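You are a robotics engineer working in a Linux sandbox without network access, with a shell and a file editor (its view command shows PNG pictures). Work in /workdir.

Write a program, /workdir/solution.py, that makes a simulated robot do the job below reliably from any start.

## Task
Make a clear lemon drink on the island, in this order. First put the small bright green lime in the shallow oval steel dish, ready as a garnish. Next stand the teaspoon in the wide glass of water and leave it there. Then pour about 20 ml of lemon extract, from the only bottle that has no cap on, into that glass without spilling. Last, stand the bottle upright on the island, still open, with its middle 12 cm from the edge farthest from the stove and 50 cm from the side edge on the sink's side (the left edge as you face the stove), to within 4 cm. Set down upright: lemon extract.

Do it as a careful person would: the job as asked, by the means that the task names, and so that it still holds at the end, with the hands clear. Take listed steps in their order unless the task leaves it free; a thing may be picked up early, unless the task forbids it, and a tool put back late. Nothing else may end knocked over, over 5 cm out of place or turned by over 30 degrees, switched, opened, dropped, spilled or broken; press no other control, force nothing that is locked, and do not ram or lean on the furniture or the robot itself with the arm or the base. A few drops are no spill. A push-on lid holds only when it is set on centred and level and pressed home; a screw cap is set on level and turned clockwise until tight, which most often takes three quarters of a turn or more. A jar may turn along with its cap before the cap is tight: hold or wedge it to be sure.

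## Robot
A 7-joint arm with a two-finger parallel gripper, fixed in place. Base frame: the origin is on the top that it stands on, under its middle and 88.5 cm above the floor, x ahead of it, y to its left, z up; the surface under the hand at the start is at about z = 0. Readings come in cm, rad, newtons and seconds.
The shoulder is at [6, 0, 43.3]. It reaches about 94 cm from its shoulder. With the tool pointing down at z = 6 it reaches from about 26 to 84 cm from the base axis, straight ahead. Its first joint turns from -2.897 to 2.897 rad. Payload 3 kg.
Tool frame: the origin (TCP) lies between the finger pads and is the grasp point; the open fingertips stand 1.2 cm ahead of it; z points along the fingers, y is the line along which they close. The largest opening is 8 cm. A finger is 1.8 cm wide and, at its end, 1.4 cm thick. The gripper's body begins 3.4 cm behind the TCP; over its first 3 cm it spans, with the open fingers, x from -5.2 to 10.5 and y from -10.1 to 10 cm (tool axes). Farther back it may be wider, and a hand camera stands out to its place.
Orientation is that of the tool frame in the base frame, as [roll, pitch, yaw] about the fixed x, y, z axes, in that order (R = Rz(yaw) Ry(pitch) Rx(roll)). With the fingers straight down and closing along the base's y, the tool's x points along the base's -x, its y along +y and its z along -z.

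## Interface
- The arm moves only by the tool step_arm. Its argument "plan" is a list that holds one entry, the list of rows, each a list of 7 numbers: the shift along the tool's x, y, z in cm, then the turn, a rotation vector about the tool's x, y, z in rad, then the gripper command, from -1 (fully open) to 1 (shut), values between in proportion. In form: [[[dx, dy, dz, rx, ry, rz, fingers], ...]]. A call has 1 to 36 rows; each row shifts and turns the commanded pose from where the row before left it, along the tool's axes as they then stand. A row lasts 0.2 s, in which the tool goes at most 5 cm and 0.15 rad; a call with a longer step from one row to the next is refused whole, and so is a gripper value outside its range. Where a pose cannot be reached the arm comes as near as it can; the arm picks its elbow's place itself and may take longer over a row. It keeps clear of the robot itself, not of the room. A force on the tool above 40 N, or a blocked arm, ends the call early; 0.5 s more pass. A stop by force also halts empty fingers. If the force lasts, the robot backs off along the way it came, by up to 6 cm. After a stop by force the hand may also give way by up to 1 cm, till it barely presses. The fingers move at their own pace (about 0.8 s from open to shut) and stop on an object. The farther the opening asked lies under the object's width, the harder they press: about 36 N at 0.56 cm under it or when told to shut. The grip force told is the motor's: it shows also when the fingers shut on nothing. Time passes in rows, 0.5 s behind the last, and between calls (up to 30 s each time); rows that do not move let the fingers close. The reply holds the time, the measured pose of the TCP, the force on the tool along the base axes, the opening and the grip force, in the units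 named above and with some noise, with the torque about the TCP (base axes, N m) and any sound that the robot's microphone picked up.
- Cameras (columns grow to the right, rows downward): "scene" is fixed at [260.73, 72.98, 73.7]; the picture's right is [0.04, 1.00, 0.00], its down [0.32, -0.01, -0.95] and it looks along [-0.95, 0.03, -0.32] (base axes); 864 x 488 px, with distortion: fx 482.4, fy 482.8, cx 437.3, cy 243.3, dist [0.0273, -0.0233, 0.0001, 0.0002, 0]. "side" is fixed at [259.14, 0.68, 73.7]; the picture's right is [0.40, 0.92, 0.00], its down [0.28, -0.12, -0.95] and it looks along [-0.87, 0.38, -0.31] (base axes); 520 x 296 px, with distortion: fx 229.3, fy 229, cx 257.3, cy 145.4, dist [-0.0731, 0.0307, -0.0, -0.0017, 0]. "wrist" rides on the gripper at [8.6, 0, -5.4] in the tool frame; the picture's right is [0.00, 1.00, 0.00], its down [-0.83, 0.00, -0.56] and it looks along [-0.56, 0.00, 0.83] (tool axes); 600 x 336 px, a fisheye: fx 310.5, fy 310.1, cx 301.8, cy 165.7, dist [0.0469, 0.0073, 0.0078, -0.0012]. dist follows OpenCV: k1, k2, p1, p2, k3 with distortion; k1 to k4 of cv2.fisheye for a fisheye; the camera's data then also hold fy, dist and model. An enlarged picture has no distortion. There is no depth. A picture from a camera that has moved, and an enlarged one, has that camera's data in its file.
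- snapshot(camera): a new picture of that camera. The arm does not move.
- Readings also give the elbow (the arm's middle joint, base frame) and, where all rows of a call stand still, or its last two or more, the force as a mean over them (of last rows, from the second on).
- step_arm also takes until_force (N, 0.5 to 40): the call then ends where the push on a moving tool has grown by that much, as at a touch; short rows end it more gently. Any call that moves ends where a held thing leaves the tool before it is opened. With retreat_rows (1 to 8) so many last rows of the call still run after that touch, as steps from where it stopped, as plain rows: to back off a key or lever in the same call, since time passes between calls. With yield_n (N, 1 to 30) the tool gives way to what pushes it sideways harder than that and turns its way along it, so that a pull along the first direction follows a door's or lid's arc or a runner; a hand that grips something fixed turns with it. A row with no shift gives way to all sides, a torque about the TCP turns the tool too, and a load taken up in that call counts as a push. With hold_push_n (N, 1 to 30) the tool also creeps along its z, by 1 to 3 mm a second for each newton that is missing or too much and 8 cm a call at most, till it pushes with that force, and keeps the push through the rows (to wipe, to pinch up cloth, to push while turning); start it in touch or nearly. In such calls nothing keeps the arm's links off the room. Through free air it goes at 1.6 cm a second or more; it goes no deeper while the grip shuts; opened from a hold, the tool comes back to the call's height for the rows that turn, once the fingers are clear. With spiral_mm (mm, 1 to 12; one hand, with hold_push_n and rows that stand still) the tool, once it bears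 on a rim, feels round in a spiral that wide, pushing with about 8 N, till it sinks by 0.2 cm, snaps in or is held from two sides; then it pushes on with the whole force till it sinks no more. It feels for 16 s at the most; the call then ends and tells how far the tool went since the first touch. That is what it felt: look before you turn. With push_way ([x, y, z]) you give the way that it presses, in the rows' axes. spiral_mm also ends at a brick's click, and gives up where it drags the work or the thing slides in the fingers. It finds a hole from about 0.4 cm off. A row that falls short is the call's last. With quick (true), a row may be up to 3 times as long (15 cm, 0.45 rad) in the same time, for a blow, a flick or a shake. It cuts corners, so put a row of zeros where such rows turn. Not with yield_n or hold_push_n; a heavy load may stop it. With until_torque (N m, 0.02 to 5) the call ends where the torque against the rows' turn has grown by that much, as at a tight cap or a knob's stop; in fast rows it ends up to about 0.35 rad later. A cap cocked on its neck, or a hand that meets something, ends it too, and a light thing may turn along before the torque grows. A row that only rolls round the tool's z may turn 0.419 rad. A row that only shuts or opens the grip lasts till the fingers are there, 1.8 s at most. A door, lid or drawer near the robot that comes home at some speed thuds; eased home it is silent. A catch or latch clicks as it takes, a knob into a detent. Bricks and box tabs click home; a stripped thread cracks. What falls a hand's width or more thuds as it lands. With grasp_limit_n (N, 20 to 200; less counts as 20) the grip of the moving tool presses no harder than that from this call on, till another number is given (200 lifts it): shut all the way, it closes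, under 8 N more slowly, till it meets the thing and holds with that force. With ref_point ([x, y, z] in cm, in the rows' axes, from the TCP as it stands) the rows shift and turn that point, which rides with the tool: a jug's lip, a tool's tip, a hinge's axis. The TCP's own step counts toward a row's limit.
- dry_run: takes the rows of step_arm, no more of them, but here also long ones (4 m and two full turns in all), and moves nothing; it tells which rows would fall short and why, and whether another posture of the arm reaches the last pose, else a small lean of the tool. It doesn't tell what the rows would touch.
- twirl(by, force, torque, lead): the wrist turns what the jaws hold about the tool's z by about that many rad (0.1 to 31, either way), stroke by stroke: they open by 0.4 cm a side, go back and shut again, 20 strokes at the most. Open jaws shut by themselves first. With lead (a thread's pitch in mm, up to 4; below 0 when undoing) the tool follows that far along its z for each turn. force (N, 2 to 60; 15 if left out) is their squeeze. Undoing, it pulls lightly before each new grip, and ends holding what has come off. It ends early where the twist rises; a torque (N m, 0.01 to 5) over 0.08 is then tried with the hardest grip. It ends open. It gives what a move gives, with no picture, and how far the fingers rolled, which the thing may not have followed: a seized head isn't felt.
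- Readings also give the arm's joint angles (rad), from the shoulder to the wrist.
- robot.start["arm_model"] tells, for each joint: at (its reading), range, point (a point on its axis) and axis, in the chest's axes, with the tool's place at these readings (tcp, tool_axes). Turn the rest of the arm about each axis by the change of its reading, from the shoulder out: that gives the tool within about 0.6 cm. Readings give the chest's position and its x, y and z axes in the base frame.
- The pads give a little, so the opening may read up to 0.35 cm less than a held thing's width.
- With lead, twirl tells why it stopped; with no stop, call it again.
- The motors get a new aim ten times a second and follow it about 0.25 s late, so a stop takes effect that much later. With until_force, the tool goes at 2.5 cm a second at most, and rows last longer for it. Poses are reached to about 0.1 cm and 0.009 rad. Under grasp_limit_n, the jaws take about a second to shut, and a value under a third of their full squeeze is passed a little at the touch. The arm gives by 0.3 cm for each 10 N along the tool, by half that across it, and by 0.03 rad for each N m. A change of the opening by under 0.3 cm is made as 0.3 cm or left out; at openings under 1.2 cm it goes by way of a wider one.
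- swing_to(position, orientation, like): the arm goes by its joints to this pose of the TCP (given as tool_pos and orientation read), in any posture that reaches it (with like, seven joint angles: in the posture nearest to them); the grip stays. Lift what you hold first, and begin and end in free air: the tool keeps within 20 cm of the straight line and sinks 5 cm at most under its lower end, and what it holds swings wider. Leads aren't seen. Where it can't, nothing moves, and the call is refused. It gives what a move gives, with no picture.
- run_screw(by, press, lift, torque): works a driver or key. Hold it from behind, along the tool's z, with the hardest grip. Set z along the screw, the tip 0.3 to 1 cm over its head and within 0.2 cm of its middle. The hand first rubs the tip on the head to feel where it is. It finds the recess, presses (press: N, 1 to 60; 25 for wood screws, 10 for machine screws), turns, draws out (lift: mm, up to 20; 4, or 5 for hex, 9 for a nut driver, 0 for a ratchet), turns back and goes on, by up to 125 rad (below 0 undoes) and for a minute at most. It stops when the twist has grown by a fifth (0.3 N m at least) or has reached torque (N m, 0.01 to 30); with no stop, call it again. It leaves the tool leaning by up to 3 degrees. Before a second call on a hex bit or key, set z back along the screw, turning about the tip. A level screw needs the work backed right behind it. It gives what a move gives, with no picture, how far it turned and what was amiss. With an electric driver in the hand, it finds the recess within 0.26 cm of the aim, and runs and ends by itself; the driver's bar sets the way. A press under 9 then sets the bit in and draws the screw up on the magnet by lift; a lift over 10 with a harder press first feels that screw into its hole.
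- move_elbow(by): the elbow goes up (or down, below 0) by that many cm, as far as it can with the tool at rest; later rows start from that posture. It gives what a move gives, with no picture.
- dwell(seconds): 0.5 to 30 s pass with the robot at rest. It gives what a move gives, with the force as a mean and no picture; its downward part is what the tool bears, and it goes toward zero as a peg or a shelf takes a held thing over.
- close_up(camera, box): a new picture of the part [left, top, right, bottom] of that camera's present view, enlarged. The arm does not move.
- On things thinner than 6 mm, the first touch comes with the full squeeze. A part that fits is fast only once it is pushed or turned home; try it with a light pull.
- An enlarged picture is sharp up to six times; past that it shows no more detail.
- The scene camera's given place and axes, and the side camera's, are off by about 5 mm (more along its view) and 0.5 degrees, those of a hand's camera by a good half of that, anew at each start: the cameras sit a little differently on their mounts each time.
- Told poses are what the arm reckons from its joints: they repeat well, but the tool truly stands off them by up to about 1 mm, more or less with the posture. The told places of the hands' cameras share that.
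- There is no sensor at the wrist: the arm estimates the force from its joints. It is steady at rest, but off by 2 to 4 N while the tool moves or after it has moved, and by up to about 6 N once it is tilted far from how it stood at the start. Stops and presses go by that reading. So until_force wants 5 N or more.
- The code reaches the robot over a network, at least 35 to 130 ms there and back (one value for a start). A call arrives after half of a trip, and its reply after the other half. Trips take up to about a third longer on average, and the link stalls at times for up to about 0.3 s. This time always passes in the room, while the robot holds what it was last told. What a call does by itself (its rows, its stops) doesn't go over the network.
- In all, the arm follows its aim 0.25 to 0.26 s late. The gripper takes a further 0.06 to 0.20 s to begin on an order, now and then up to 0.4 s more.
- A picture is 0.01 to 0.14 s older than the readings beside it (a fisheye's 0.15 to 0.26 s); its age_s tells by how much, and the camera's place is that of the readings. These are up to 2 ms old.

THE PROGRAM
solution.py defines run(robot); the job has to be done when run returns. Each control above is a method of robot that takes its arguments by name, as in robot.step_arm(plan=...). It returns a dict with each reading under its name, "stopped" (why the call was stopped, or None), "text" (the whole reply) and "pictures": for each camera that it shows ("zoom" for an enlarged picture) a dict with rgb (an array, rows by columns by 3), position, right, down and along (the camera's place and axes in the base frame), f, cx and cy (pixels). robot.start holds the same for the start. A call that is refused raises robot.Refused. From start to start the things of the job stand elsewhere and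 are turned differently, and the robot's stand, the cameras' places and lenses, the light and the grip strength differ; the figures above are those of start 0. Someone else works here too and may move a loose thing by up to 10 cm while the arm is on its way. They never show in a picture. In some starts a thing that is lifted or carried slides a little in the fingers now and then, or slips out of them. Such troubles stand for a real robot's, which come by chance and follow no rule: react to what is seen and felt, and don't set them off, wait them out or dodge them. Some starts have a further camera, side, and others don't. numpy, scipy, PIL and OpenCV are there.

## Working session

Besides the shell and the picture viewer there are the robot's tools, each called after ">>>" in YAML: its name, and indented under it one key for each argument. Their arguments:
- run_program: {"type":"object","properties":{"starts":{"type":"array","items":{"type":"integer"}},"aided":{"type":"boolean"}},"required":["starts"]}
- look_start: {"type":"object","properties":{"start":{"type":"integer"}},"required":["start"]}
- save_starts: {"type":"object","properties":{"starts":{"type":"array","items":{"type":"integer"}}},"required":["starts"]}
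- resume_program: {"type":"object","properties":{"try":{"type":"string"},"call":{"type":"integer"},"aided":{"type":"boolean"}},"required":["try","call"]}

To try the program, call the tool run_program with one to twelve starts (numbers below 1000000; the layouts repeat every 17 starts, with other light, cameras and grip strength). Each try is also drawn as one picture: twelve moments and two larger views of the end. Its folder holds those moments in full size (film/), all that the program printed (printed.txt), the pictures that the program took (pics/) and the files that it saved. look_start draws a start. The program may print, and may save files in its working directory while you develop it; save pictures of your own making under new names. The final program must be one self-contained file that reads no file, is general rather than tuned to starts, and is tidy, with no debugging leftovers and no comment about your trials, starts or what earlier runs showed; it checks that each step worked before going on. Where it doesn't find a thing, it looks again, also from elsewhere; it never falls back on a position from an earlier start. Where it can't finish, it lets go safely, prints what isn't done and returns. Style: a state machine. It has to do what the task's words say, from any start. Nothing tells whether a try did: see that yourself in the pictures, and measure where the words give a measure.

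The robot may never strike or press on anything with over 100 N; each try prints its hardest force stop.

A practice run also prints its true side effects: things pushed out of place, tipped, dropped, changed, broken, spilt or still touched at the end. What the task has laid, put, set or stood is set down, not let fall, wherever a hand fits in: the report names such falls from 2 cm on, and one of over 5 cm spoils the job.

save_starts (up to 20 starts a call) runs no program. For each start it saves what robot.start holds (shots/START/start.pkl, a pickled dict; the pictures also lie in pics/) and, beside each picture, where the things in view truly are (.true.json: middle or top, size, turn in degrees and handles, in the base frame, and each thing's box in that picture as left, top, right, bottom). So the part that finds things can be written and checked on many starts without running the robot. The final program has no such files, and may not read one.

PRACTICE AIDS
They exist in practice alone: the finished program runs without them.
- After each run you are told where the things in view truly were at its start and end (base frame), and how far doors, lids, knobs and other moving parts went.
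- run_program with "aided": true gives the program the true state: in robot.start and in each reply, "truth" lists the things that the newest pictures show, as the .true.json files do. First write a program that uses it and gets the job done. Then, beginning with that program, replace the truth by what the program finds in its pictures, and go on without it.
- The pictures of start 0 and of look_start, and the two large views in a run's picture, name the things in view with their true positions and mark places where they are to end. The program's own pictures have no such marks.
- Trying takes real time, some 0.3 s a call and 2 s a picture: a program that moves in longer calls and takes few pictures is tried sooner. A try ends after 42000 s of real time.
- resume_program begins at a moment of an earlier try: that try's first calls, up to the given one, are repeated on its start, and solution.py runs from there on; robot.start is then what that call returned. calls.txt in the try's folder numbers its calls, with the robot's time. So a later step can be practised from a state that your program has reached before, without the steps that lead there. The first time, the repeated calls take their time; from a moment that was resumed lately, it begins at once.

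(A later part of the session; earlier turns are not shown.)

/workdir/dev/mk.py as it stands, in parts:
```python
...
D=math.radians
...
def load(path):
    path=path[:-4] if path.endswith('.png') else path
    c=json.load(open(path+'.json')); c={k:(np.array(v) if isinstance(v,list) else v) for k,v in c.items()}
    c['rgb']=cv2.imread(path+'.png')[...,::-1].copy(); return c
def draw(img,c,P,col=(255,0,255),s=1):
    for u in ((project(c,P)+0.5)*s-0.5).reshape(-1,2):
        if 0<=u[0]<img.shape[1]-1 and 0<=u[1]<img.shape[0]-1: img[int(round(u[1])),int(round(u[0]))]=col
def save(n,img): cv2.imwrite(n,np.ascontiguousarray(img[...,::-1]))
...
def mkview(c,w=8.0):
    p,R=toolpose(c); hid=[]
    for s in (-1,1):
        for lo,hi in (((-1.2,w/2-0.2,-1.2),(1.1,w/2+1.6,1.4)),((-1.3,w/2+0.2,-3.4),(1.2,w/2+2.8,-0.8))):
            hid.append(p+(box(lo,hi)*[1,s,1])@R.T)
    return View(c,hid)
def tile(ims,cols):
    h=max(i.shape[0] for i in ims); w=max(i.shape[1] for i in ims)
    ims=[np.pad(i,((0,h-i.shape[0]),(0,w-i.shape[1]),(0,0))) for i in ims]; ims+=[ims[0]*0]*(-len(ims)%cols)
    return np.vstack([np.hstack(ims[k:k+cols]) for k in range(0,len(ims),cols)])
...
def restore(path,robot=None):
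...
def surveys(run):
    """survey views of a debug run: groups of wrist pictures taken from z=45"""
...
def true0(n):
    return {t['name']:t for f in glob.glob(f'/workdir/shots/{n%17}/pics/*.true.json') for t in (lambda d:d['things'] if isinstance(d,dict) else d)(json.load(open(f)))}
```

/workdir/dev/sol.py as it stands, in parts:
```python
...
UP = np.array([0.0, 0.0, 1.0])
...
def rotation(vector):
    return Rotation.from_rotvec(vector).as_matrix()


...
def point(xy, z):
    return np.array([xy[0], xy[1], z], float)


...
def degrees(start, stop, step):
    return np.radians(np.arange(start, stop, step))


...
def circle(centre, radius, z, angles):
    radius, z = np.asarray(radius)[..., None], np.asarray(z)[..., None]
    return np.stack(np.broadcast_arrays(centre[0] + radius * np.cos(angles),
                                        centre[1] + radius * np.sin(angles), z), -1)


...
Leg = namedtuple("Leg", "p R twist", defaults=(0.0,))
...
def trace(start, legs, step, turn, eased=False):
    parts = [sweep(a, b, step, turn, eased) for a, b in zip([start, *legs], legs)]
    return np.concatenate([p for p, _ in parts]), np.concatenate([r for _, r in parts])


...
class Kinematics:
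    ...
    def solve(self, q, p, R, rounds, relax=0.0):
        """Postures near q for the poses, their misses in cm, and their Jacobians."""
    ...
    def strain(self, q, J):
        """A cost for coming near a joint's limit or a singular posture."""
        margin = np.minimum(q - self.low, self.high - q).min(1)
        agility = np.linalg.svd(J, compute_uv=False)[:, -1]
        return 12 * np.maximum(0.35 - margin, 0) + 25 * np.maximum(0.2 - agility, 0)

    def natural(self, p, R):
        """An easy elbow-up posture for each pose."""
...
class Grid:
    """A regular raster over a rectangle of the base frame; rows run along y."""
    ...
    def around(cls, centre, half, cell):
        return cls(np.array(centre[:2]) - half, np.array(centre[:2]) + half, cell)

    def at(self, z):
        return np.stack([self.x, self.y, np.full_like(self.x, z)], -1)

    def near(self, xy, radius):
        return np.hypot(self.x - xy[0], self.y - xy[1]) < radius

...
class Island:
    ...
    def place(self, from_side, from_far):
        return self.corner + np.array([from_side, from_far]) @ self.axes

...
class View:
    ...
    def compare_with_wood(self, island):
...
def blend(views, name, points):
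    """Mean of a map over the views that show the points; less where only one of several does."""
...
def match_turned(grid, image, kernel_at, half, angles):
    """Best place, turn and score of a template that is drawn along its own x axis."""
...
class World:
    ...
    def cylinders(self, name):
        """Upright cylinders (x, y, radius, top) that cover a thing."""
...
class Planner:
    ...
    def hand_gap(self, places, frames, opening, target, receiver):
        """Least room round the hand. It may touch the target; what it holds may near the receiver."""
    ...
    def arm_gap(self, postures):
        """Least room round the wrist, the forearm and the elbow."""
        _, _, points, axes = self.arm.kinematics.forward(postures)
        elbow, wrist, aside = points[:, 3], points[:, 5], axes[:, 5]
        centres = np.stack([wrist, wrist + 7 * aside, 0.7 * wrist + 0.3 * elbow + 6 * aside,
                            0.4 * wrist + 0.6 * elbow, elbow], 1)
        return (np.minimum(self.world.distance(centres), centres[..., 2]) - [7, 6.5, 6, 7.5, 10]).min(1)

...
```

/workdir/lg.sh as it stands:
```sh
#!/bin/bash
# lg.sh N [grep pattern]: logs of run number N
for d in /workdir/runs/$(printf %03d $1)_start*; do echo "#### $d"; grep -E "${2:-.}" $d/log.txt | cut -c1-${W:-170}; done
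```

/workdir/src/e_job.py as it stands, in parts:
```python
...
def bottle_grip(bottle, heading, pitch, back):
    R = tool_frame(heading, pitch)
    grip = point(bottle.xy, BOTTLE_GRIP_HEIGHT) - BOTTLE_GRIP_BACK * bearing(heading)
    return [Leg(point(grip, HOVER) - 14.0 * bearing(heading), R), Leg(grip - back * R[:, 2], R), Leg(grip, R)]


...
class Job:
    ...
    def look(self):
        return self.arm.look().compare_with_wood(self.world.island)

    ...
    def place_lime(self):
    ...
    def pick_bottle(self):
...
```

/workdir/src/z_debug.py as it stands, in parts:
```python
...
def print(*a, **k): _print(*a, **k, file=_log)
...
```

```bash
cd /workdir && F='^   \(lime\|dish\|glass\|bottle\|standing\) '; cut -c1-170 runs/012_start20/log.txt | grep -v "$F" | sed -n '/== place_lime/,/== place_spoon/p'; echo; cut -c1-170 runs/012_start33/log.txt | grep -v "$F" | sed -n '/== pick_spoon/,/== place_spoon/p'
```

```text
== place_lime call 49 t=63.6
   plan of 1512 cpu 0.5: cost 5.17 gap 2.4 head -15 pitch 50 z 15 twist -165 legs 3 detail 345.0
      [held #53 t=73.1 lime off (own axes) [-0.19 -0.    0.04] tilt 10 vs 10 open 5.42]
   sight #53 dish [ 70.14 -55.11] a40 s0.75 err [0.24 0.09] -3 shift 0.70
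   plan of 3960 cpu 0.7: cost 7.13 gap 1.2 head -11 pitch 52 z 7 twist 4 legs 3 detail None
   feel short 0.09 at [ 69.32 -54.36   5.76]
   feel short 0.79 at [ 69.32 -54.53   3.23]
== check_lime call 59 t=84.8
   plan of 176 cpu 0.1: cost 2.37 gap 6.2 head 15 pitch 62 z 24 twist 25 legs 3 detail 15.0
      [TRUTH t=91.1 lime: [62.1, -53.7, 14.2] -> [69.5, -54.0, 2.7] yaw 83.0 tilt 0]
      [TRUTH t=91.1 dish: [69.9, -55.2, 0.9] -> [70.0, -54.6, 0.9] yaw 44.0 tilt 0]
   sight #64 dish [ 69.18 -53.43] a50 s0.54 err [-0.82  1.17] 6 shift 2.11
   sight #66 lime [ 69.54 -53.55] a90 s0.91 err [0.04 0.45] 7 shift 2.20
== pick_spoon call 66 t=92.5
   plan of 10 cpu 0.0: cost 10.42 gap 1.4 head 140 pitch 60 z 9 twist 0 legs 3 detail [60. 57.]
   sight #72 spoon [ 61.98 -30.35] a319 s0.90 err [-0.42  0.05] 0 shift 0.46
   sight #75 spoon [ 61.26 -29.63] a320 s0.83 err [-1.14  0.77] 1 shift 1.12
   feel short 0.41 at [ 60.31 -28.84   1.5 ]
   gripped 0.65 [-1.8  0.   0.7]
== set_aside call 81 t=114.8
   plan of 5016 cpu 0.6: cost 2.05 gap 2.2 head 140 pitch 60 z 7 twist -0 legs 5 detail Sighting(xy=array([ 55.24, -35.66]), angle=np.float64(5.585053606381854), score=0.
   feel short 0.07 at [ 54.26 -34.88   5.48]
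   feel short 0.81 at [ 54.37 -34.96   1.51]
== survey call 87 t=128.5
      [TRUTH t=135.0 spoon: [62.4, -30.4, 0.7] -> [56.3, -36.6, 0.7] yaw -40.0 tilt 0]
   corner [-12.42 -66.51] cpu 8 
   spoon [ 55.78 -36.71] a322 s0.86 err [-0.52 -0.11] 2
== pick_spoon call 125 t=165.5
   plan of 10 cpu 0.1: cost 4.51 gap 0.9 head -38 pitch 76 z 8 twist 0 legs 3 detail [76.  0.]
   sight #130 spoon [ 56.62 -36.23] a321 s0.88 err [0.32 0.37] 1 shift 1.07
   sight #133 spoon [ 56.02 -35.99] a320 s0.81 err [-0.28  0.61] 0 shift 0.75
   feel short 0.44 at [ 53.77 -34.11   1.41]
pick_spoon: the fingers did not shut on the spoon
== clear_hand call 138 t=193.3
== survey call 140 t=195.6
      [TRUTH t=203.8 spoon: [56.3, -36.6, 0.7] -> [63.3, -31.6, 0.7] yaw -30.0 tilt 13]
   corner [-12.42 -66.51] cpu 10 
   spoon [ 62.98 -31.91] a332 s0.85 err [-0.32 -0.31] 2
== pick_spoon call 178 t=233.6
   plan of 10 cpu 0.1: cost 11.13 gap 1.1 head 152 pitch 70 z 9 twist 0 legs 3 detail [70. 57.]
   sight #183 spoon [ 62.86 -31.67] a331 s0.92 err [-0.44 -0.07] 1 shift 0.37
   sight #186 spoon [ 62.86 -31.55] a331 s0.89 err [-0.44  0.05] 1 shift 0.12
   feel short 0.43 at [ 61.55 -30.79   1.46]
   gripped 0.61 [-1.92 -0.    0.86]
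== set_aside call 192 t=263.6
   plan of 5712 cpu 1.2: cost 1.30 gap 2.2 head 140 pitch 70 z 7 twist -11 legs 5 detail Sighting(xy=array([ 56.89, -37.57]), angle=np.float64(5.585053606381854), score=0
   feel short 0.09 at [ 55.78 -36.61   5.53]
   feel short 0.82 at [ 55.7  -36.51   1.47]
== survey call 198 t=278.1
      [TRUTH t=284.2 spoon: [63.3, -31.6, 0.7] -> [57.1, -37.8, 0.7] yaw -42.0 tilt 0]
   corner [-12.42 -66.51] cpu 9 
   spoon [ 56.78 -38.11] a319 s0.87 err [-0.32 -0.31] 1
== pick_spoon call 236 t=315.2
   plan of 10 cpu 0.0: cost 1.15 gap 2.8 head -41 pitch 76 z 8 twist 0 legs 3 detail [76.  0.]
   sight #241 spoon [ 57.38 -37.63] a318 s0.90 err [0.28 0.17] 0 shift 0.87
   sight #244 spoon [ 56.9  -37.27] a319 s0.84 err [-0.2   0.53] 1 shift 0.70
   feel short 0.43 at [ 54.67 -35.34   1.41]
   gripped 0.68 [2.53 0.   2.08]
== place_spoon call 250 t=345.5

== pick_spoon call 66 t=90.1
   plan of 10 cpu 0.0: cost 14.24 gap 0.7 head 3 pitch 60 z 9 twist 0 legs 3 detail [60. 57.]
   sight #72 spoon [ 52.24 -23.28] a184 s0.93 err [0.14 0.02] -1 shift 0.37
   sight #75 spoon [ 53.2  -23.04] a184 s0.85 err [1.1  0.26] -1 shift 0.99
   feel short 0.42 at [ 54.34 -22.95   1.51]
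   gripped 0.67 [-1.75  0.    0.74]
== set_aside call 81 t=113.0
   plan of 7752 cpu 7.7: cost 5.36 gap 0.7 head 100 pitch 60 z 7 twist 96 legs 5 detail Sighting(xy=array([ 53.22, -29.02]), angle=np.float64(4.886921905584122), score=0.
   feel short 0.07 at [ 53.07 -27.88   5.57]
   feel short 0.80 at [ 53.1  -27.88   1.52]
== survey call 87 t=137.1
      [TRUTH t=143.6 spoon: [52.1, -23.3, 0.7] -> [53.6, -30.1, 0.7] yaw -80.0 tilt 0]
   corner [-12.4 -56.2] cpu 8 
   spoon [ 53.2 -30.4] a281 s0.80 err [-0.4 -0.3] 1
== pick_spoon call 125 t=174.7
   plan of 10 cpu 0.0: cost 0.90 gap 4.1 head -79 pitch 76 z 8 twist 0 legs 3 detail [76.  0.]
   sight #130 spoon [ 53.56 -30.28] a280 s0.88 err [-0.04 -0.18] 0 shift 0.48
   sight #133 spoon [ 53.44 -30.04] a281 s0.85 err [-0.16  0.06] 1 shift 0.37
   feel short 0.42 at [ 52.9 -27.1   1.4]
pick_spoon: the fingers did not shut on the spoon
== clear_hand call 138 t=202.1
== survey call 140 t=204.5
      [TRUTH t=211.6 spoon: [53.6, -30.1, 0.7] -> [46.4, -33.3, 0.7] yaw -78.0 tilt 18]
   corner [-12.4 -56.2] cpu 9 
   spoon [ 46.2 -33.4] a281 s0.82 err [-0.2 -0.1] -1
== pick_spoon call 178 t=245.2
   plan of 10 cpu 0.0: cost 0.00 gap 3.5 head -79 pitch 58 z 9 twist 0 legs 3 detail [58.  0.]
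   sight #183 spoon [ 46.44 -33.4 ] a280 s0.87 err [ 0.04 -0.1 ] -2 shift 0.34
   sight #186 spoon [ 46.44 -33.28] a281 s0.88 err [0.04 0.02] -1 shift 0.22
   feel short 0.43 at [ 45.79 -29.89   1.52]
   gripped 0.67 [ 2.12 -0.    3.12]
== place_spoon call 192 t=275.0
```

```bash
cd /workdir && for s in 26 28 23 31; do cut -c1-170 runs/012_start$s/log.txt | sed -n '/== place_lime/,/== pick_spoon/p' | grep -v "^==" ; echo; done; cut -c1-170 runs/012_start22/log.txt | sed -n '/== pick_spoon/,$p' | grep "plan\|==\|TRUTH"
```

```text
   plan of 1512 cpu 0.5: cost 5.12 gap 2.6 head -75 pitch 50 z 15 twist 195 legs 3 detail 285.0
      [held #54 t=73.7 lime off (own axes) [ 0.44 -0.03 -0.02] tilt 25 vs 24 open 4.38]
   sight #54 dish [ 62.48 -58.88] a70 s0.73 err [ 0.48 -0.58] -24 shift 0.84
   plan of 3780 cpu 0.5: cost 2.05 gap 2.6 head -76 pitch 60 z 7 twist -1 legs 3 detail None
   feel short 0.13 at [ 62.28 -58.68   5.82]
   feel short 0.80 at [ 62.49 -58.71   3.32]
   plan of 168 cpu 0.2: cost 0.44 gap 6.3 head -75 pitch 62 z 24 twist 1 legs 3 detail 285.0
      [TRUTH t=90.4 lime: [60.8, -51.5, 14.4] -> [63.0, -59.9, 2.7] yaw 95.0 tilt 0]
      [TRUTH t=90.4 dish: [62.0, -58.3, 0.9] -> [62.3, -58.2, 0.9] yaw 94.0 tilt 0]
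   sight #65 dish [ 61.88 -57.8 ] a90 s0.59 err [-0.42  0.4 ] -4 shift 1.58
   sight #67 lime [ 62.84 -59.6 ] a90 s0.89 err [-0.16  0.3 ] -5 shift 1.07

   plan of 1512 cpu 0.5: cost 4.15 gap 4.1 head 15 pitch 50 z 15 twist -120 legs 3 detail 15.0
      [held #53 t=74.6 lime off (own axes) [ 0.69 -0.01  0.06] tilt 27 vs 25 open 4.36]
   sight #53 dish [ 62.72 -53.08] a-20 s0.65 err [-0.08  1.22] -30 shift 2.50
   plan of 3780 cpu 3.4: cost 5.94 gap 0.8 head -13 pitch 52 z 7 twist -28 legs 3 detail None
   feel short 0.11 at [ 62.32 -53.09   5.7 ]
   feel short 0.78 at [ 62.35 -52.94   3.2 ]
   plan of 168 cpu 0.2: cost 0.51 gap 6.2 head 0 pitch 62 z 24 twist 13 legs 3 detail 0.0
      [TRUTH t=94.1 lime: [56.7, -56.8, 14.7] -> [64.6, -52.8, 2.7] yaw 168.0 tilt 0]
      [TRUTH t=94.1 dish: [62.8, -54.3, 0.9] -> [62.9, -53.6, 0.9] yaw 9.0 tilt 0]
   sight #64 dish [ 62.36 -53.08] a10 s0.56 err [-0.54  0.52] 1 shift 0.88
   sight #66 lime [ 64.04 -52.6 ] a165 s0.90 err [-0.56  0.2 ] -3 shift 1.93

   plan of 1512 cpu 0.7: cost 4.19 gap 7.7 head 30 pitch 50 z 15 twist -120 legs 3 detail 30.0
      [held #53 t=73.7 lime off (own axes) [ 0.32  0.   -0.51] tilt 25 vs 25 open 4.33]
   sight #53 dish [ 75.79 -44.33] a60 s0.73 err [0.49 0.47] 12 shift 1.25
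   plan of 3960 cpu 0.5: cost 2.90 gap 2.5 head -2 pitch 52 z 7 twist -33 legs 3 detail None
   feel short 0.05 at [ 75.41 -44.28   5.8 ]
   feel short 1.44 at [ 75.59 -44.31   3.91]
   plan of 176 cpu 0.1: cost 2.07 gap 6.8 head 15 pitch 62 z 24 twist 17 legs 3 detail 15.0
      [TRUTH t=89.3 lime: [69.3, -48.6, 13.8] -> [77.2, -44.2, 2.7] yaw -170.0 tilt 0]
   sight #64 dish [ 75.31 -44.45] a50 s0.59 err [0.01 0.35] 2 shift 0.67
   sight #66 lime [ 77.23 -44.09] a180 s0.89 err [0.03 0.11] -10 shift 1.98

   plan of 1512 cpu 0.4: cost 3.44 gap 3.3 head 15 pitch 50 z 15 twist -30 legs 3 detail 15.0
      [held #53 t=74.6 lime off (own axes) [0.64 0.01 0.06] tilt 39 vs 40 open 4.4]
   sight #53 dish [ 67.88 -56.4 ] a100 s0.75 err [ 0.18 -0.1 ] 1 shift 0.12
   plan of 3960 cpu 0.5: cost 4.55 gap 2.7 head -12 pitch 46 z 7 twist -27 legs 3 detail None
   feel short 0.13 at [ 66.71 -55.73   5.74]
   feel short 0.73 at [ 66.74 -55.56   3.18]
   plan of 176 cpu 0.1: cost 1.36 gap 6.1 head 15 pitch 62 z 24 twist 27 legs 3 detail 15.0
      [TRUTH t=92.4 lime: [61.3, -58.1, 14.7] -> [69.2, -55.0, 2.7] yaw 169.0 tilt 30]
   sight #64 dish [ 67.76 -56.28] a100 s0.60 err [0.06 0.02] 1 shift 0.17
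   sight #66 lime [ 69.08 -55.2 ] a-15 s0.93 err [-0.12 -0.2 ] -4 shift 2.74

== pick_spoon call 66 t=94.9
   plan of 10 cpu 0.0: cost 0.00 gap 3.5 head -174 pitch 58 z 9 twist 0 legs 3 detail [58.  0.]
== place_spoon call 81 t=118.3
   plan of 3096 cpu 0.4: cost 3.21 gap 5.5 head -180 pitch 50 z 19 twist -8 legs 3 detail 180.0
   plan of 192 cpu 0.3: cost 0.69 gap 1.6 head 106 pitch 63 z 11 twist 0 legs 6 detail [ 90. 136.]
   plan of 869 cpu 0.5: cost 2.11 gap 1.4 head -134 pitch 128 z 22 twist 46 legs 5 detail 46.0
== check_spoon call 96 t=144.0
   plan of 168 cpu 0.3: cost 0.33 gap 8.4 head -150 pitch 62 z 29 twist -16 legs 3 detail 210.0
      [TRUTH t=151.1 spoon: [18.2, -41.0, 7.8] -> [18.3, -41.0, 6.6] yaw -136.0 tilt 56]
== pick_bottle call 106 t=155.2
   plan of 216 cpu 0.2: cost 11.89 gap 0.4 head -40 pitch 27 z 8 twist 0 legs 3 detail [320.  27. 401.]
== pour call 119 t=176.1
   plan of 2112 cpu 0.6: cost 1.18 gap 1.7 head 45 pitch 27 z 11 twist 85 legs 8 detail [45. 91.]
   plan of 792 cpu 0.4: cost 1.58 gap 2.4 head 30 pitch 27 z 11 twist 70 legs 3 detail 30.0
   plan of 2016 cpu 0.6: cost 0.75 gap 1.7 head 45 pitch 27 z 11 twist 15 legs 8 detail [45. 91.]
== place_bottle call 164 t=285.9
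   plan of 8568 cpu 0.8: cost 0.74 gap 2.8 head 60 pitch 27 z 13 twist 15 legs 5 detail Sighting(xy=array([ 37.6, -44. ]), angle=np.float64(1.0471975511965976), score=0.0
== check_bottle call 170 t=303.2
   plan of 168 cpu 0.2: cost 0.32 gap 9.9 head 60 pitch 30 z 22 twist -0 legs 3 detail 60.0
      [TRUTH t=306.5 bottle: [17.3, -47.7, 11.9] -> [37.8, -43.8, 5.4] yaw -160.0 tilt 0]
```

```bash
cd /workdir && cat dev/mk.py; ls runs/012_start28/pics | head -40; ./lg.sh 12 '^   dish' | grep dish | awk '{print}' | cut -c1-80 | head -20; cat t13.py
```

```text
import sys,glob,pickle,time,json,os
sys.path.insert(0,'/workdir/dev')
src=''.join(open(f'/workdir/src/{n}.py').read() for n in ('a_head','b_arm','c_see','d_plan','e_job') if os.path.exists(f'/workdir/src/{n}.py'))
open(f'/tmp/_all{os.getpid()}','w').write(src); os.system(f'cmp -s /tmp/_all{os.getpid()} /workdir/dev/_all.py || cp /tmp/_all{os.getpid()} /workdir/dev/_t{os.getpid()} && mv -f /workdir/dev/_t{os.getpid()} /workdir/dev/_all.py 2>/dev/null')
from _all import *
import _all
D=math.radians
np.set_printoptions(precision=2,suppress=True,linewidth=170)
def load(path):
    path=path[:-4] if path.endswith('.png') else path
    c=json.load(open(path+'.json')); c={k:(np.array(v) if isinstance(v,list) else v) for k,v in c.items()}
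    c['rgb']=cv2.imread(path+'.png')[...,::-1].copy(); return c
def draw(img,c,P,col=(255,0,255),s=1):
    for u in ((project(c,P)+0.5)*s-0.5).reshape(-1,2):
        if 0<=u[0]<img.shape[1]-1 and 0<=u[1]<img.shape[0]-1: img[int(round(u[1])),int(round(u[0]))]=col
def save(n,img): cv2.imwrite(n,np.ascontiguousarray(img[...,::-1]))
def toolpose(c):
    al,dn,rt=c['along'],c['down'],c['right']
    x=-0.56*al-0.83*dn; z=0.83*al-0.56*dn; R=np.column_stack([x,rt,z]); return c['position']-R@[8.6,0,-5.4],R
def mkview(c,w=8.0):
    p,R=toolpose(c); hid=[]
    for s in (-1,1):
        for lo,hi in (((-1.2,w/2-0.2,-1.2),(1.1,w/2+1.6,1.4)),((-1.3,w/2+0.2,-3.4),(1.2,w/2+2.8,-0.8))):
            hid.append(p+(box(lo,hi)*[1,s,1])@R.T)
    return View(c,hid)
def tile(ims,cols):
    h=max(i.shape[0] for i in ims); w=max(i.shape[1] for i in ims)
    ims=[np.pad(i,((0,h-i.shape[0]),(0,w-i.shape[1]),(0,0))) for i in ims]; ims+=[ims[0]*0]*(-len(ims)%cols)
    return np.vstack([np.hstack(ims[k:k+cols]) for k in range(0,len(ims),cols)])
class Fake:
    Refused=KeyError
    def __init__(s,n=0): s.start=pickle.load(open(f'/workdir/shots/{n}/start.pkl','rb'))
    def dry_run(s,**k): return {'text':'every row is in reach'}
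def restore(path,robot=None):
    S=pickle.load(open(path,'rb')); j=Job(robot or Fake(int(path.split('start')[1].split('/')[0])%17))
    w=j.world; w.island=j.island=Island((0,0),0); vars(j.island).update(S['island'])
    w.things={k:Sighting(*v) for k,v in S['things'].items()}; j.done=S['done']
    w.grid=Grid(j.island.corner-2,j.island.corner+[116,76],0.5); w.heights=S['heights']
    w.field=ndimage.distance_transform_edt(np.arange(0,32,0.5)[:,None,None]>=np.pad(w.heights,1),sampling=0.5).astype(np.float32)-0.25
    if robot is None: j.arm.joints=S['joints']; j.arm.pose=Leg(*S['pose']); j.arm.opening=S['opening']
    j.arm.grip=S['grip']
    if S['load']: j.arm.load=Load(*S['load'])
    return j
def surveys(run):
    """survey views of a debug run: groups of wrist pictures taken from z=45"""
    out=[];cur=[]
    for f in sorted(glob.glob(run+'/pics/*wrist.json'))[1:]:
        if abs(json.load(open(f))['position'][2]-45)<0.4:
            cur.append(f[:-5])
            if len(cur)==12: out.append(cur); cur=[]
        else: cur=[]
    return out
def true0(n):
    return {t['name']:t for f in glob.glob(f'/workdir/shots/{n%17}/pics/*.true.json') for t in (lambda d:d['things'] if isinstance(d,dict) else d)(json.load(open(f)))}
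000_scene.json
000_scene.png
000_side.json
000_side.png
000_wrist.json
000_wrist.png
004_wrist.json
004_wrist.png
008_wrist.json
008_wrist.png
011_wrist.json
011_wrist.png
015_wrist.json
015_wrist.png
018_wrist.json
018_wrist.png
022_wrist.json
022_wrist.png
025_wrist.json
025_wrist.png
029_wrist.json
029_wrist.png
032_wrist.json
032_wrist.png
036_wrist.json
036_wrist.png
039_wrist.json
039_wrist.png
043_wrist.json
043_wrist.png
049_wrist.json
049_wrist.png
053_wrist.json
053_wrist.png
064_wrist.json
064_wrist.png
078_wrist.json
078_wrist.png
080_wrist.json
080_wrist.png
   dish [ 69.78 -55.71] a40 s0.73 err [-0.12 -0.51] -3
   dish [ 69.98 -55.11] a50 s0.63 err [-0.02 -0.51] 6
   dish [ 69.98 -55.11] a50 s0.64 err [-0.02 -0.51] 6
   dish [ 69.98 -55.11] a50 s0.63 err [-0.02 -0.51] 6
   dish [ 80.6 -40.6] a40 s0.75 err [ 0.  -0.2] -2
   dish [ 75.31 -45.29] a50 s0.75 err [ 0.01 -0.49] 2
   dish [ 53.8 -62.2] a130 s0.71 err [0.6 0.2] -1
   dish [ 54.  -62.2] a130 s0.60 err [0.8 0.2] -1
   dish [ 62.6 -58.4] a90 s0.72 err [ 0.6 -0.1] -4
   dish [ 62.8 -58.2] a90 s0.56 err [0.5 0. ] -4
   dish [ 63.2 -55. ] a10 s0.75 err [ 0.4 -0.7] 0
   dish [ 68.  -56.4] a100 s0.74 err [ 0.3 -0.1] 1
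   dish [ 44.8 -44. ] a50 s0.77 err [0.1 0.1] 3
   dish [ 75.4 -45. ] a110 s0.75 err [-0.1 -0.2] -3
   dish [ 75.4 -45. ] a110 s0.66 err [-0.1 -0.2] -3
   dish [ 75.4 -45. ] a110 s0.65 err [-0.1 -0.2] -3
import sys; sys.path.insert(0,'dev')
from mk import *
class Stop(Exception): pass
def show(legs,p=0):
    print([ (l.p,round(math.degrees(heading_of(l.R))),round(math.degrees(pitch_of(l.R)))) for l in legs]); raise Stop
def go(f,fn):
    j=restore(f); j.inspect=lambda *a:0; j.arm.move=show; j.arm.swing=lambda l,q:show([l]); j.arm.fingers=lambda *a:0; j.rise=lambda:0
    t=time.time()
    try: getattr(j,fn)()
    except Stop: print('%.1fs'%(time.time()-t))
go(sorted(glob.glob('runs/010_start4/state_*place_lime.pkl'))[1],'place_lime')
go(sorted(glob.glob('runs/010_start12/state_*pick_spoon.pkl'))[0],'pick_spoon')
go(sorted(glob.glob('runs/010_start1/state_*set_aside.pkl'))[0],'put_aside')
```

```bash
cd /workdir && cat > t27.py <<'E'
import sys; sys.path.insert(0,'dev')
from mk import *
ims=[]
for run,true in (('012_start28',(62.8,-54.3,10)),('012_start26',(62.0,-58.3,94)),('012_start23',(75.3,-44.8,-132))):
    f=sorted(glob.glob(f'runs/{run}/held_*lime.pkl'))[0]; h=pickle.load(open(f,'rb'))
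    j=restore(glob.glob(f'runs/{run}/state_*place_lime.pkl')[0]); j.arm.pose=Leg(*h['pose']); j.arm.wait=lambda s:0
    j.robot.snapshot=lambda camera:{'pictures':{'wrist':h['cam']}}
    v=j.look(); im=h['cam']['rgb'].copy(); im[v.clear==0]//=2
    a=degrees(0,360,4); P=point(true,1.8)+np.column_stack([6.7*np.cos(a),4.55*np.sin(a),0*a])@rotation(D(true[2])*UP).T
    draw(im,v.cam,P)
    m=np.uint8(255*np.dstack([v.grey,v.stuff,v.stuff*0])*v.clear[...,None]); draw(m,v.cam,P)
    ims+= [im,m]
save('v/m.png',tile(ims,2))
E
python3 t27.py
```

```text
(no output)
```

View /workdir/v/m.png

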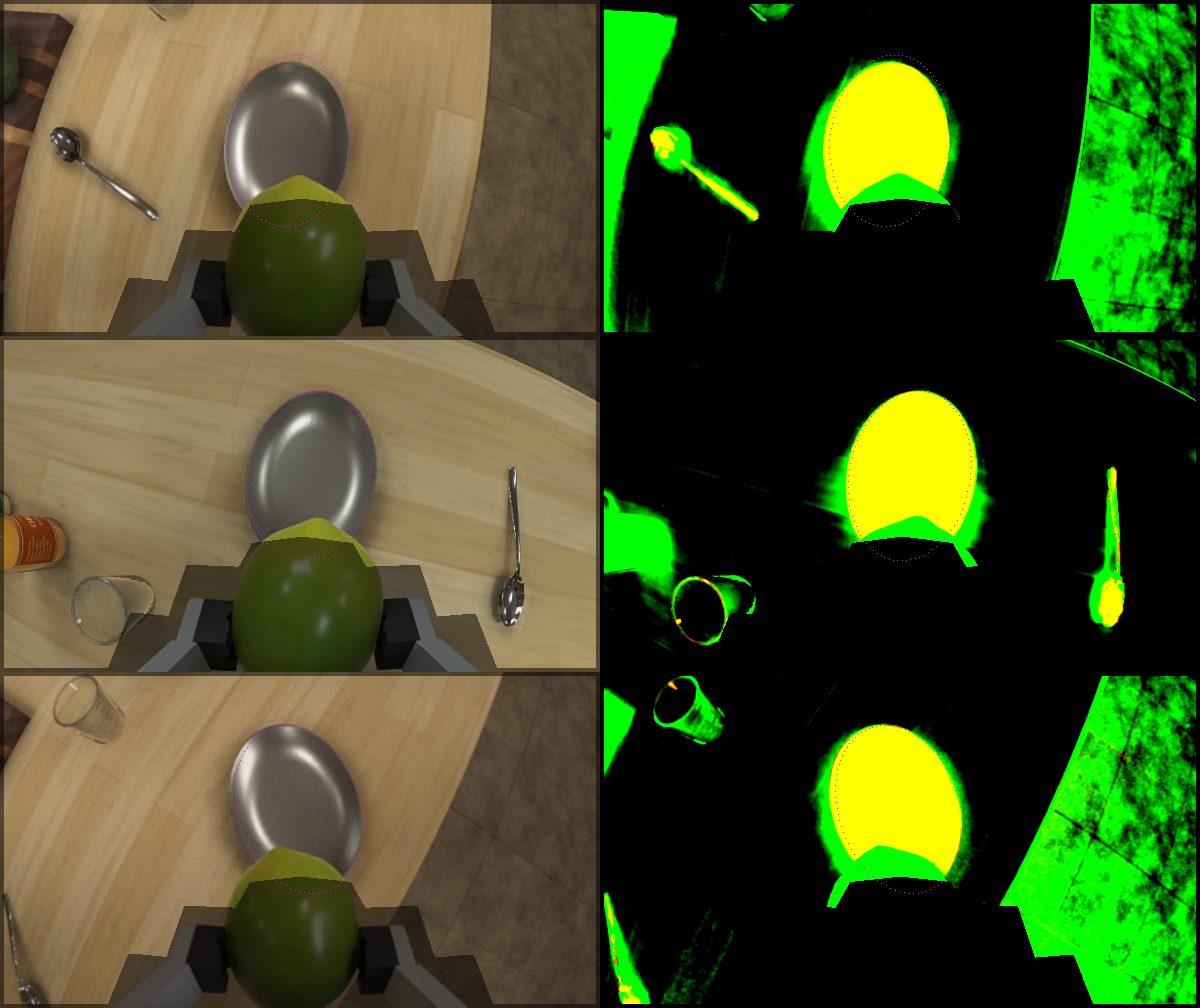

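```bash
cd /workdir && cat > t28.py <<'E'
import sys; sys.path.insert(0,'dev')
from mk import *
import re
res={}
for run in sorted(glob.glob('runs/01[12]_start*')):
    n=int(run.split('start')[1]); T=true0(n)['steel spoon rest']; c=np.array(T['centre'][:2]); yaw=T['yaw']
    f=sorted(glob.glob(f'{run}/held_*lime.pkl'))[0]; h=pickle.load(open(f,'rb'))
    j=restore(sorted(glob.glob(f'{run}/state_*place_lime.pkl'))[0]); j.arm.pose=Leg(*h['pose']); j.arm.wait=lambda s:0
    j.robot.snapshot=lambda camera:{'pictures':{'wrist':h['cam']}}
    sets={'held':[j.look()]}
    S=surveys(run)
    sets['survey']=[mkview(load(p)).compare_with_wood(j.world.island) for p in S[0]]
    if len(S)>1: sets['later']=[mkview(load(p)).compare_with_wood(j.world.island) for p in S[1]]
    for k,views in sets.items():
        grid=Grid.around(c,14,0.12); P=grid.at(1.5); g=blend(views,'grey',P); s=blend(views,'stuff',P); gr=blend(views,'green',P)
        for name,im in (('half',(g+s)/2),('.8',.8*g+.2*s),('grey',g),('grey+green',np.maximum(g,gr))):
            xy,a,sc=match_turned(grid,im,dish_kernel,9,degrees(0,180,10))
            res.setdefault((k,name),[]).append((np.linalg.norm(xy-c),abs((math.degrees(a)-yaw+90)%180-90),sc))
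for k,v in sorted(res.items()):
    v=np.array(v); print(k,len(v),'mean',v.mean(0),'max',v.max(0)[:2],'min score %.2f'%v[:,2].min())
E
python3 t28.py
```

```text
('held', '.8') 15 mean [0.36 3.47 0.81] max [ 0.66 14.  ] min score 0.67
('held', 'grey') 15 mean [0.34 3.33 0.86] max [ 0.75 12.  ] min score 0.70
('held', 'grey+green') 15 mean [0.34 3.33 0.86] max [ 0.67 12.  ] min score 0.72
('held', 'half') 15 mean [0.43 8.   0.74] max [ 1.12 30.  ] min score 0.65
('later', '.8') 7 mean [0.45 5.14 0.66] max [0.88 9.  ] min score 0.58
('later', 'grey') 7 mean [0.47 4.57 0.7 ] max [0.88 9.  ] min score 0.60
('later', 'grey+green') 7 mean [0.45 3.43 0.77] max [0.78 8.  ] min score 0.73
('later', 'half') 7 mean [0.46 3.43 0.6 ] max [0.98 7.  ] min score 0.53
('survey', '.8') 15 mean [0.4  2.   0.84] max [0.88 4.  ] min score 0.73
('survey', 'grey') 15 mean [0.4  2.13 0.91] max [0.78 6.  ] min score 0.82
('survey', 'grey+green') 15 mean [0.4  2.13 0.91] max [0.78 6.  ] min score 0.82
('survey', 'half') 15 mean [0.42 2.13 0.73] max [0.88 6.  ] min score 0.61
```

```bash
cd /workdir && cat > t29.py <<'E'
import sys; sys.path.insert(0,'dev')
from mk import *
j=restore(sorted(glob.glob(f'runs/{sys.argv[1]}/state_*pick_bottle.pkl'))[0])
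print(j.world.things)
pl=j.planner; m=j.arm.kinematics
for h in range(0,360,10):
    out=[]
    for pitch in (19,23,27,32):
        legs=bottle_grip(j.world.things['bottle'],D(h),D(pitch),7.0)
        path=trace(legs[0],legs,1.5,.12); g=pl.hand_gap(*path,8.0,'bottle',None)
        P,F=trace(legs[0],legs,5,.25); q=m.natural(P[:1],F[:1]); st=mi=0; ag=99
        for p,R in zip(P,F):
            q,ms,J=m.solve(q,p[None],R[None],3,relax=.02); st=max(st,m.strain(q,J)[0]); mi=max(mi,ms[0]); ag=min(ag,pl.arm_gap(q)[0])
        out.append(f'hand {g:4.1f} arm {ag:4.1f} st {st:4.1f} miss {mi:4.1f}')
    print(h,' | '.join(out))
E
python3 t29.py 012_start22
```

```text
{'lime': Sighting(xy=array([ 79.76, -39.88]), angle=0.5235987755982987, score=0.9250084161758423), 'dish': Sighting(xy=array([ 80.12, -39.64]), angle=0.6981317007977318, score=0.5895340442657471), 'glass': Sighting(xy=array([ 17.12, -41.76]), angle=0.0, score=0.5163846611976624), 'bottle': Sighting(xy=array([  5.45, -49.65]), angle=0.0, score=np.float32(0.45914367)), 'standing spoon': Sighting(xy=array([ 17.12, -41.76]), angle=np.float64(0.6981317007977318), score=0.9893409609794617)}
0 hand -1.3 arm  7.4 st  0.0 miss  0.0 | hand -1.3 arm  8.1 st  0.0 miss  0.0 | hand -1.1 arm  8.9 st  0.0 miss  0.0 | hand -0.4 arm  9.9 st  0.0 miss  0.0
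10 hand -0.9 arm  7.7 st  0.0 miss  0.0 | hand -0.7 arm  8.4 st  0.0 miss  0.0 | hand -0.5 arm  9.1 st  0.0 miss  0.0 | hand -0.0 arm 10.0 st  0.0 miss  0.0
20 hand -1.2 arm  8.5 st  0.0 miss  0.0 | hand -0.6 arm  9.0 st  0.0 miss  0.0 | hand -0.1 arm  9.7 st  0.0 miss  0.0 | hand  0.6 arm 10.1 st  0.0 miss  0.0
30 hand -1.6 arm  9.5 st  0.0 miss  0.0 | hand -1.0 arm 10.0 st  0.0 miss  0.0 | hand -0.5 arm 10.4 st  0.0 miss  0.0 | hand  0.2 arm 10.0 st  0.0 miss  0.0
40 hand -0.9 arm 10.8 st  2.7 miss  0.0 | hand -0.7 arm 10.7 st  1.2 miss  0.0 | hand -0.3 arm 10.4 st  0.1 miss  0.0 | hand  0.1 arm 10.0 st  0.0 miss  0.0
50 hand -0.5 arm 10.5 st  6.4 miss  3.6 | hand -0.4 arm  8.7 st  5.5 miss 17.6 | hand -0.3 arm  8.7 st  5.5 miss 18.3 | hand -0.2 arm 10.0 st  2.5 miss  0.0
60 hand  0.8 arm  9.2 st  6.1 miss  6.2 | hand  0.8 arm 10.0 st  6.9 miss  5.1 | hand  0.7 arm 10.4 st  5.0 miss  4.0 | hand  0.7 arm 10.1 st  5.4 miss  2.7
70 hand  1.8 arm  9.9 st  7.8 miss  7.8 | hand  2.3 arm  8.8 st  5.7 miss  6.8 | hand  2.3 arm 10.0 st  5.9 miss  5.7 | hand  2.3 arm 10.0 st  4.9 miss  4.2
80 hand  1.8 arm  8.7 st  6.7 miss  9.0 | hand  2.3 arm  8.8 st  6.8 miss  7.8 | hand  2.8 arm  8.7 st  7.1 miss 10.4 | hand  3.4 arm 10.0 st  5.6 miss  5.2
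90 hand  1.8 arm  8.7 st  6.7 miss  9.1 | hand  2.3 arm  9.0 st  6.7 miss  8.1 | hand  2.8 arm  8.7 st  7.2 miss  9.7 | hand  3.4 arm  8.7 st  5.5 miss 11.7
100 hand  1.8 arm  8.8 st  6.8 miss  9.1 | hand  2.3 arm  8.9 st  6.8 miss  7.7 | hand  2.8 arm  8.7 st  7.1 miss 10.6 | hand  3.4 arm  8.7 st  5.7 miss 12.7
110 hand  1.8 arm  9.0 st  8.1 miss  7.7 | hand  2.3 arm  8.9 st  7.1 miss 11.8 | hand  2.8 arm 10.2 st  6.8 miss  5.5 | hand  3.1 arm  8.8 st  5.5 miss 15.2
120 hand  1.8 arm  8.8 st  7.6 miss 14.8 | hand  1.8 arm 10.1 st  7.2 miss  4.9 | hand  1.7 arm  9.0 st  5.6 miss 17.4 | hand  1.5 arm  8.9 st  5.5 miss 18.4
130 hand  0.4 arm  9.5 st  6.4 miss 20.5 | hand  0.4 arm  8.3 st  5.4 miss  2.5 | hand  0.3 arm  8.4 st  4.2 miss  0.4 | hand  0.2 arm  8.8 st  1.8 miss  0.0
140 hand -0.6 arm  6.6 st  1.8 miss  0.0 | hand -0.6 arm  6.7 st  0.6 miss  0.0 | hand -0.6 arm  6.9 st  0.0 miss  0.0 | hand -0.6 arm  7.2 st  0.0 miss  0.0
150 hand -1.5 arm  4.6 st  0.0 miss  0.0 | hand -1.6 arm  4.9 st  0.0 miss  0.0 | hand -1.6 arm  5.3 st  0.0 miss  0.0 | hand -1.6 arm  5.6 st  0.0 miss  0.0
160 hand -2.8 arm  2.9 st  0.0 miss  0.0 | hand -2.8 arm  2.8 st  0.0 miss  0.0 | hand -2.9 arm  2.9 st  0.0 miss  0.0 | hand -2.7 arm  3.2 st  0.0 miss  0.0
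170 hand -4.2 arm -0.1 st  0.0 miss  0.0 | hand -4.0 arm  0.2 st  0.0 miss  0.0 | hand -3.4 arm  0.7 st  0.0 miss  0.0 | hand -2.9 arm  1.4 st  0.0 miss  0.0
180 hand -4.2 arm -2.2 st  0.0 miss  0.0 | hand -3.9 arm -1.3 st  0.0 miss  0.0 | hand -3.4 arm -0.4 st  0.0 miss  0.0 | hand -2.7 arm  0.8 st  0.0 miss  0.0
190 hand -4.2 arm -2.2 st  0.0 miss  0.0 | hand -3.5 arm -1.1 st  0.0 miss  0.0 | hand -2.8 arm  0.1 st  0.0 miss  0.0 | hand -2.0 arm  1.5 st  0.0 miss  0.0
200 hand -5.0 arm -0.8 st  0.0 miss  0.0 | hand -4.1 arm  0.4 st  0.0 miss  0.0 | hand -3.2 arm  1.6 st  0.0 miss  0.0 | hand -2.6 arm  3.1 st  0.0 miss  0.0
210 hand -5.0 arm -0.4 st  0.0 miss  0.0 | hand -4.8 arm  1.0 st  0.0 miss  0.0 | hand -4.2 arm  2.5 st  0.0 miss  0.0 | hand -3.5 arm  4.2 st  0.0 miss  0.0
220 hand -5.0 arm -0.2 st  0.0 miss  0.0 | hand -4.5 arm  1.3 st  0.0 miss  0.0 | hand -4.1 arm  2.7 st  0.0 miss  0.0 | hand -4.1 arm  4.5 st  0.0 miss  0.0
230 hand -6.5 arm  0.6 st  1.2 miss  0.0 | hand -6.5 arm  2.0 st  1.3 miss  0.0 | hand -5.5 arm  3.4 st  1.3 miss  0.0 | hand -4.4 arm  5.1 st  1.3 miss  0.0
240 hand -4.6 arm  2.1 st  2.8 miss  0.0 | hand -4.7 arm  3.3 st  2.8 miss  0.0 | hand -4.7 arm  4.5 st  2.7 miss  0.0 | hand -4.4 arm  6.1 st  2.6 miss  0.0
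250 hand -4.3 arm  2.5 st  4.1 miss  0.0 | hand -4.0 arm  3.8 st  3.9 miss  0.0 | hand -3.4 arm  4.9 st  3.7 miss  0.0 | hand -2.7 arm  6.4 st  3.4 miss  0.0
260 hand -4.6 arm  2.1 st  4.2 miss  3.7 | hand -4.0 arm  3.6 st  4.2 miss  1.8 | hand -3.4 arm  5.0 st  4.2 miss  1.0 | hand -2.9 arm  6.8 st  4.2 miss  1.3
270 hand -3.5 arm  1.5 st  4.2 miss  9.8 | hand -2.8 arm  3.0 st  4.2 miss  8.9 | hand -2.6 arm  4.4 st  4.2 miss  8.2 | hand -2.5 arm  5.2 st  4.2 miss  9.4
280 hand -4.9 arm  1.8 st  4.2 miss  3.1 | hand -3.4 arm  3.3 st  4.2 miss  1.3 | hand -1.9 arm  4.8 st  4.2 miss  0.7 | hand -1.4 arm  6.6 st  4.2 miss  0.8
290 hand -3.5 arm  2.4 st  3.9 miss  0.0 | hand -3.5 arm  3.8 st  3.7 miss  0.0 | hand -3.5 arm  5.1 st  3.5 miss  0.0 | hand -2.1 arm  6.9 st  3.2 miss  0.0
300 hand -1.5 arm  3.9 st  2.6 miss  0.0 | hand -1.0 arm  4.9 st  2.6 miss  0.0 | hand -0.8 arm  6.0 st  2.5 miss  0.0 | hand -0.4 arm  7.4 st  2.4 miss  0.0
310 hand -1.1 arm  5.7 st  1.0 miss  0.0 | hand -0.5 arm  6.5 st  1.0 miss  0.0 | hand  0.0 arm  7.3 st  1.1 miss  0.0 | hand  0.7 arm  8.4 st  1.1 miss  0.0
320 hand -0.9 arm  7.7 st  0.0 miss  0.0 | hand -0.3 arm  8.2 st  0.0 miss  0.0 | hand  0.4 arm  8.8 st  0.0 miss  0.0 | hand  1.2 arm  9.6 st  0.0 miss  0.0
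330 hand -0.8 arm  8.0 st  0.0 miss  0.0 | hand -0.6 arm  8.8 st  0.0 miss  0.0 | hand -0.1 arm  9.6 st  0.0 miss  0.0 | hand  0.4 arm 10.0 st  0.0 miss  0.0
340 hand -2.6 arm  7.5 st  0.0 miss  0.0 | hand -2.0 arm  8.3 st  0.0 miss  0.0 | hand -1.4 arm  9.2 st  0.0 miss  0.0 | hand -0.6 arm 10.0 st  0.0 miss  0.0
350 hand -1.8 arm  7.3 st  0.0 miss  0.0 | hand -1.7 arm  8.1 st  0.0 miss  0.0 | hand -1.3 arm  8.9 st  0.0 miss  0.0 | hand -0.6 arm  9.9 st  0.0 miss  0.0
```

```bash
cd /workdir && cat > t30.py <<'E'
import sys; sys.path.insert(0,'dev')
from mk import *
ims=[]
for run in sys.argv[1:]:
    j=restore(sorted(glob.glob(f'runs/{run}/state_*pick_bottle.pkl'))[0]); w=j.world
    h=w.heights[:90,:130]; im=cv2.applyColorMap(np.uint8(h*21),cv2.COLORMAP_JET)[...,::-1].copy(); im[h==0]=40
    im=cv2.resize(im,None,fx=3,fy=3,interpolation=cv2.INTER_NEAREST)
    for n in w.things:
        for x,y,r,t in w.cylinders(n): cv2.circle(im,tuple(int(v) for v in (np.array([x,y])-w.grid.low)*6),int(r*6),(255,255,255),1)
    im=im[::-1].copy(); cv2.putText(im,run,(5,15),0,.5,(255,255,255)); ims.append(im)
    c=w.island.place(7,11); print(run,'cap height',w.heights[w.grid.near(c,4)].max(),'area',(w.heights[w.grid.near(c,5)]>0).sum()/4)
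save('v/m.png',tile(ims,3))
E
python3 t30.py 012_start2{0,2,3,4,6,8} 012_start3{1,2,3}
```

```text
012_start20 cap height 3.5 area 8.25
012_start22 cap height 6.0 area 9.75
012_start23 cap height 5.5 area 9.25
012_start24 cap height 5.0 area 7.75
012_start26 cap height 6.5 area 8.25
012_start28 cap height 5.0 area 8.5
012_start31 cap height 6.0 area 8.25
012_start32 cap height 5.5 area 8.0
012_start33 cap height 5.0 area 8.25
```

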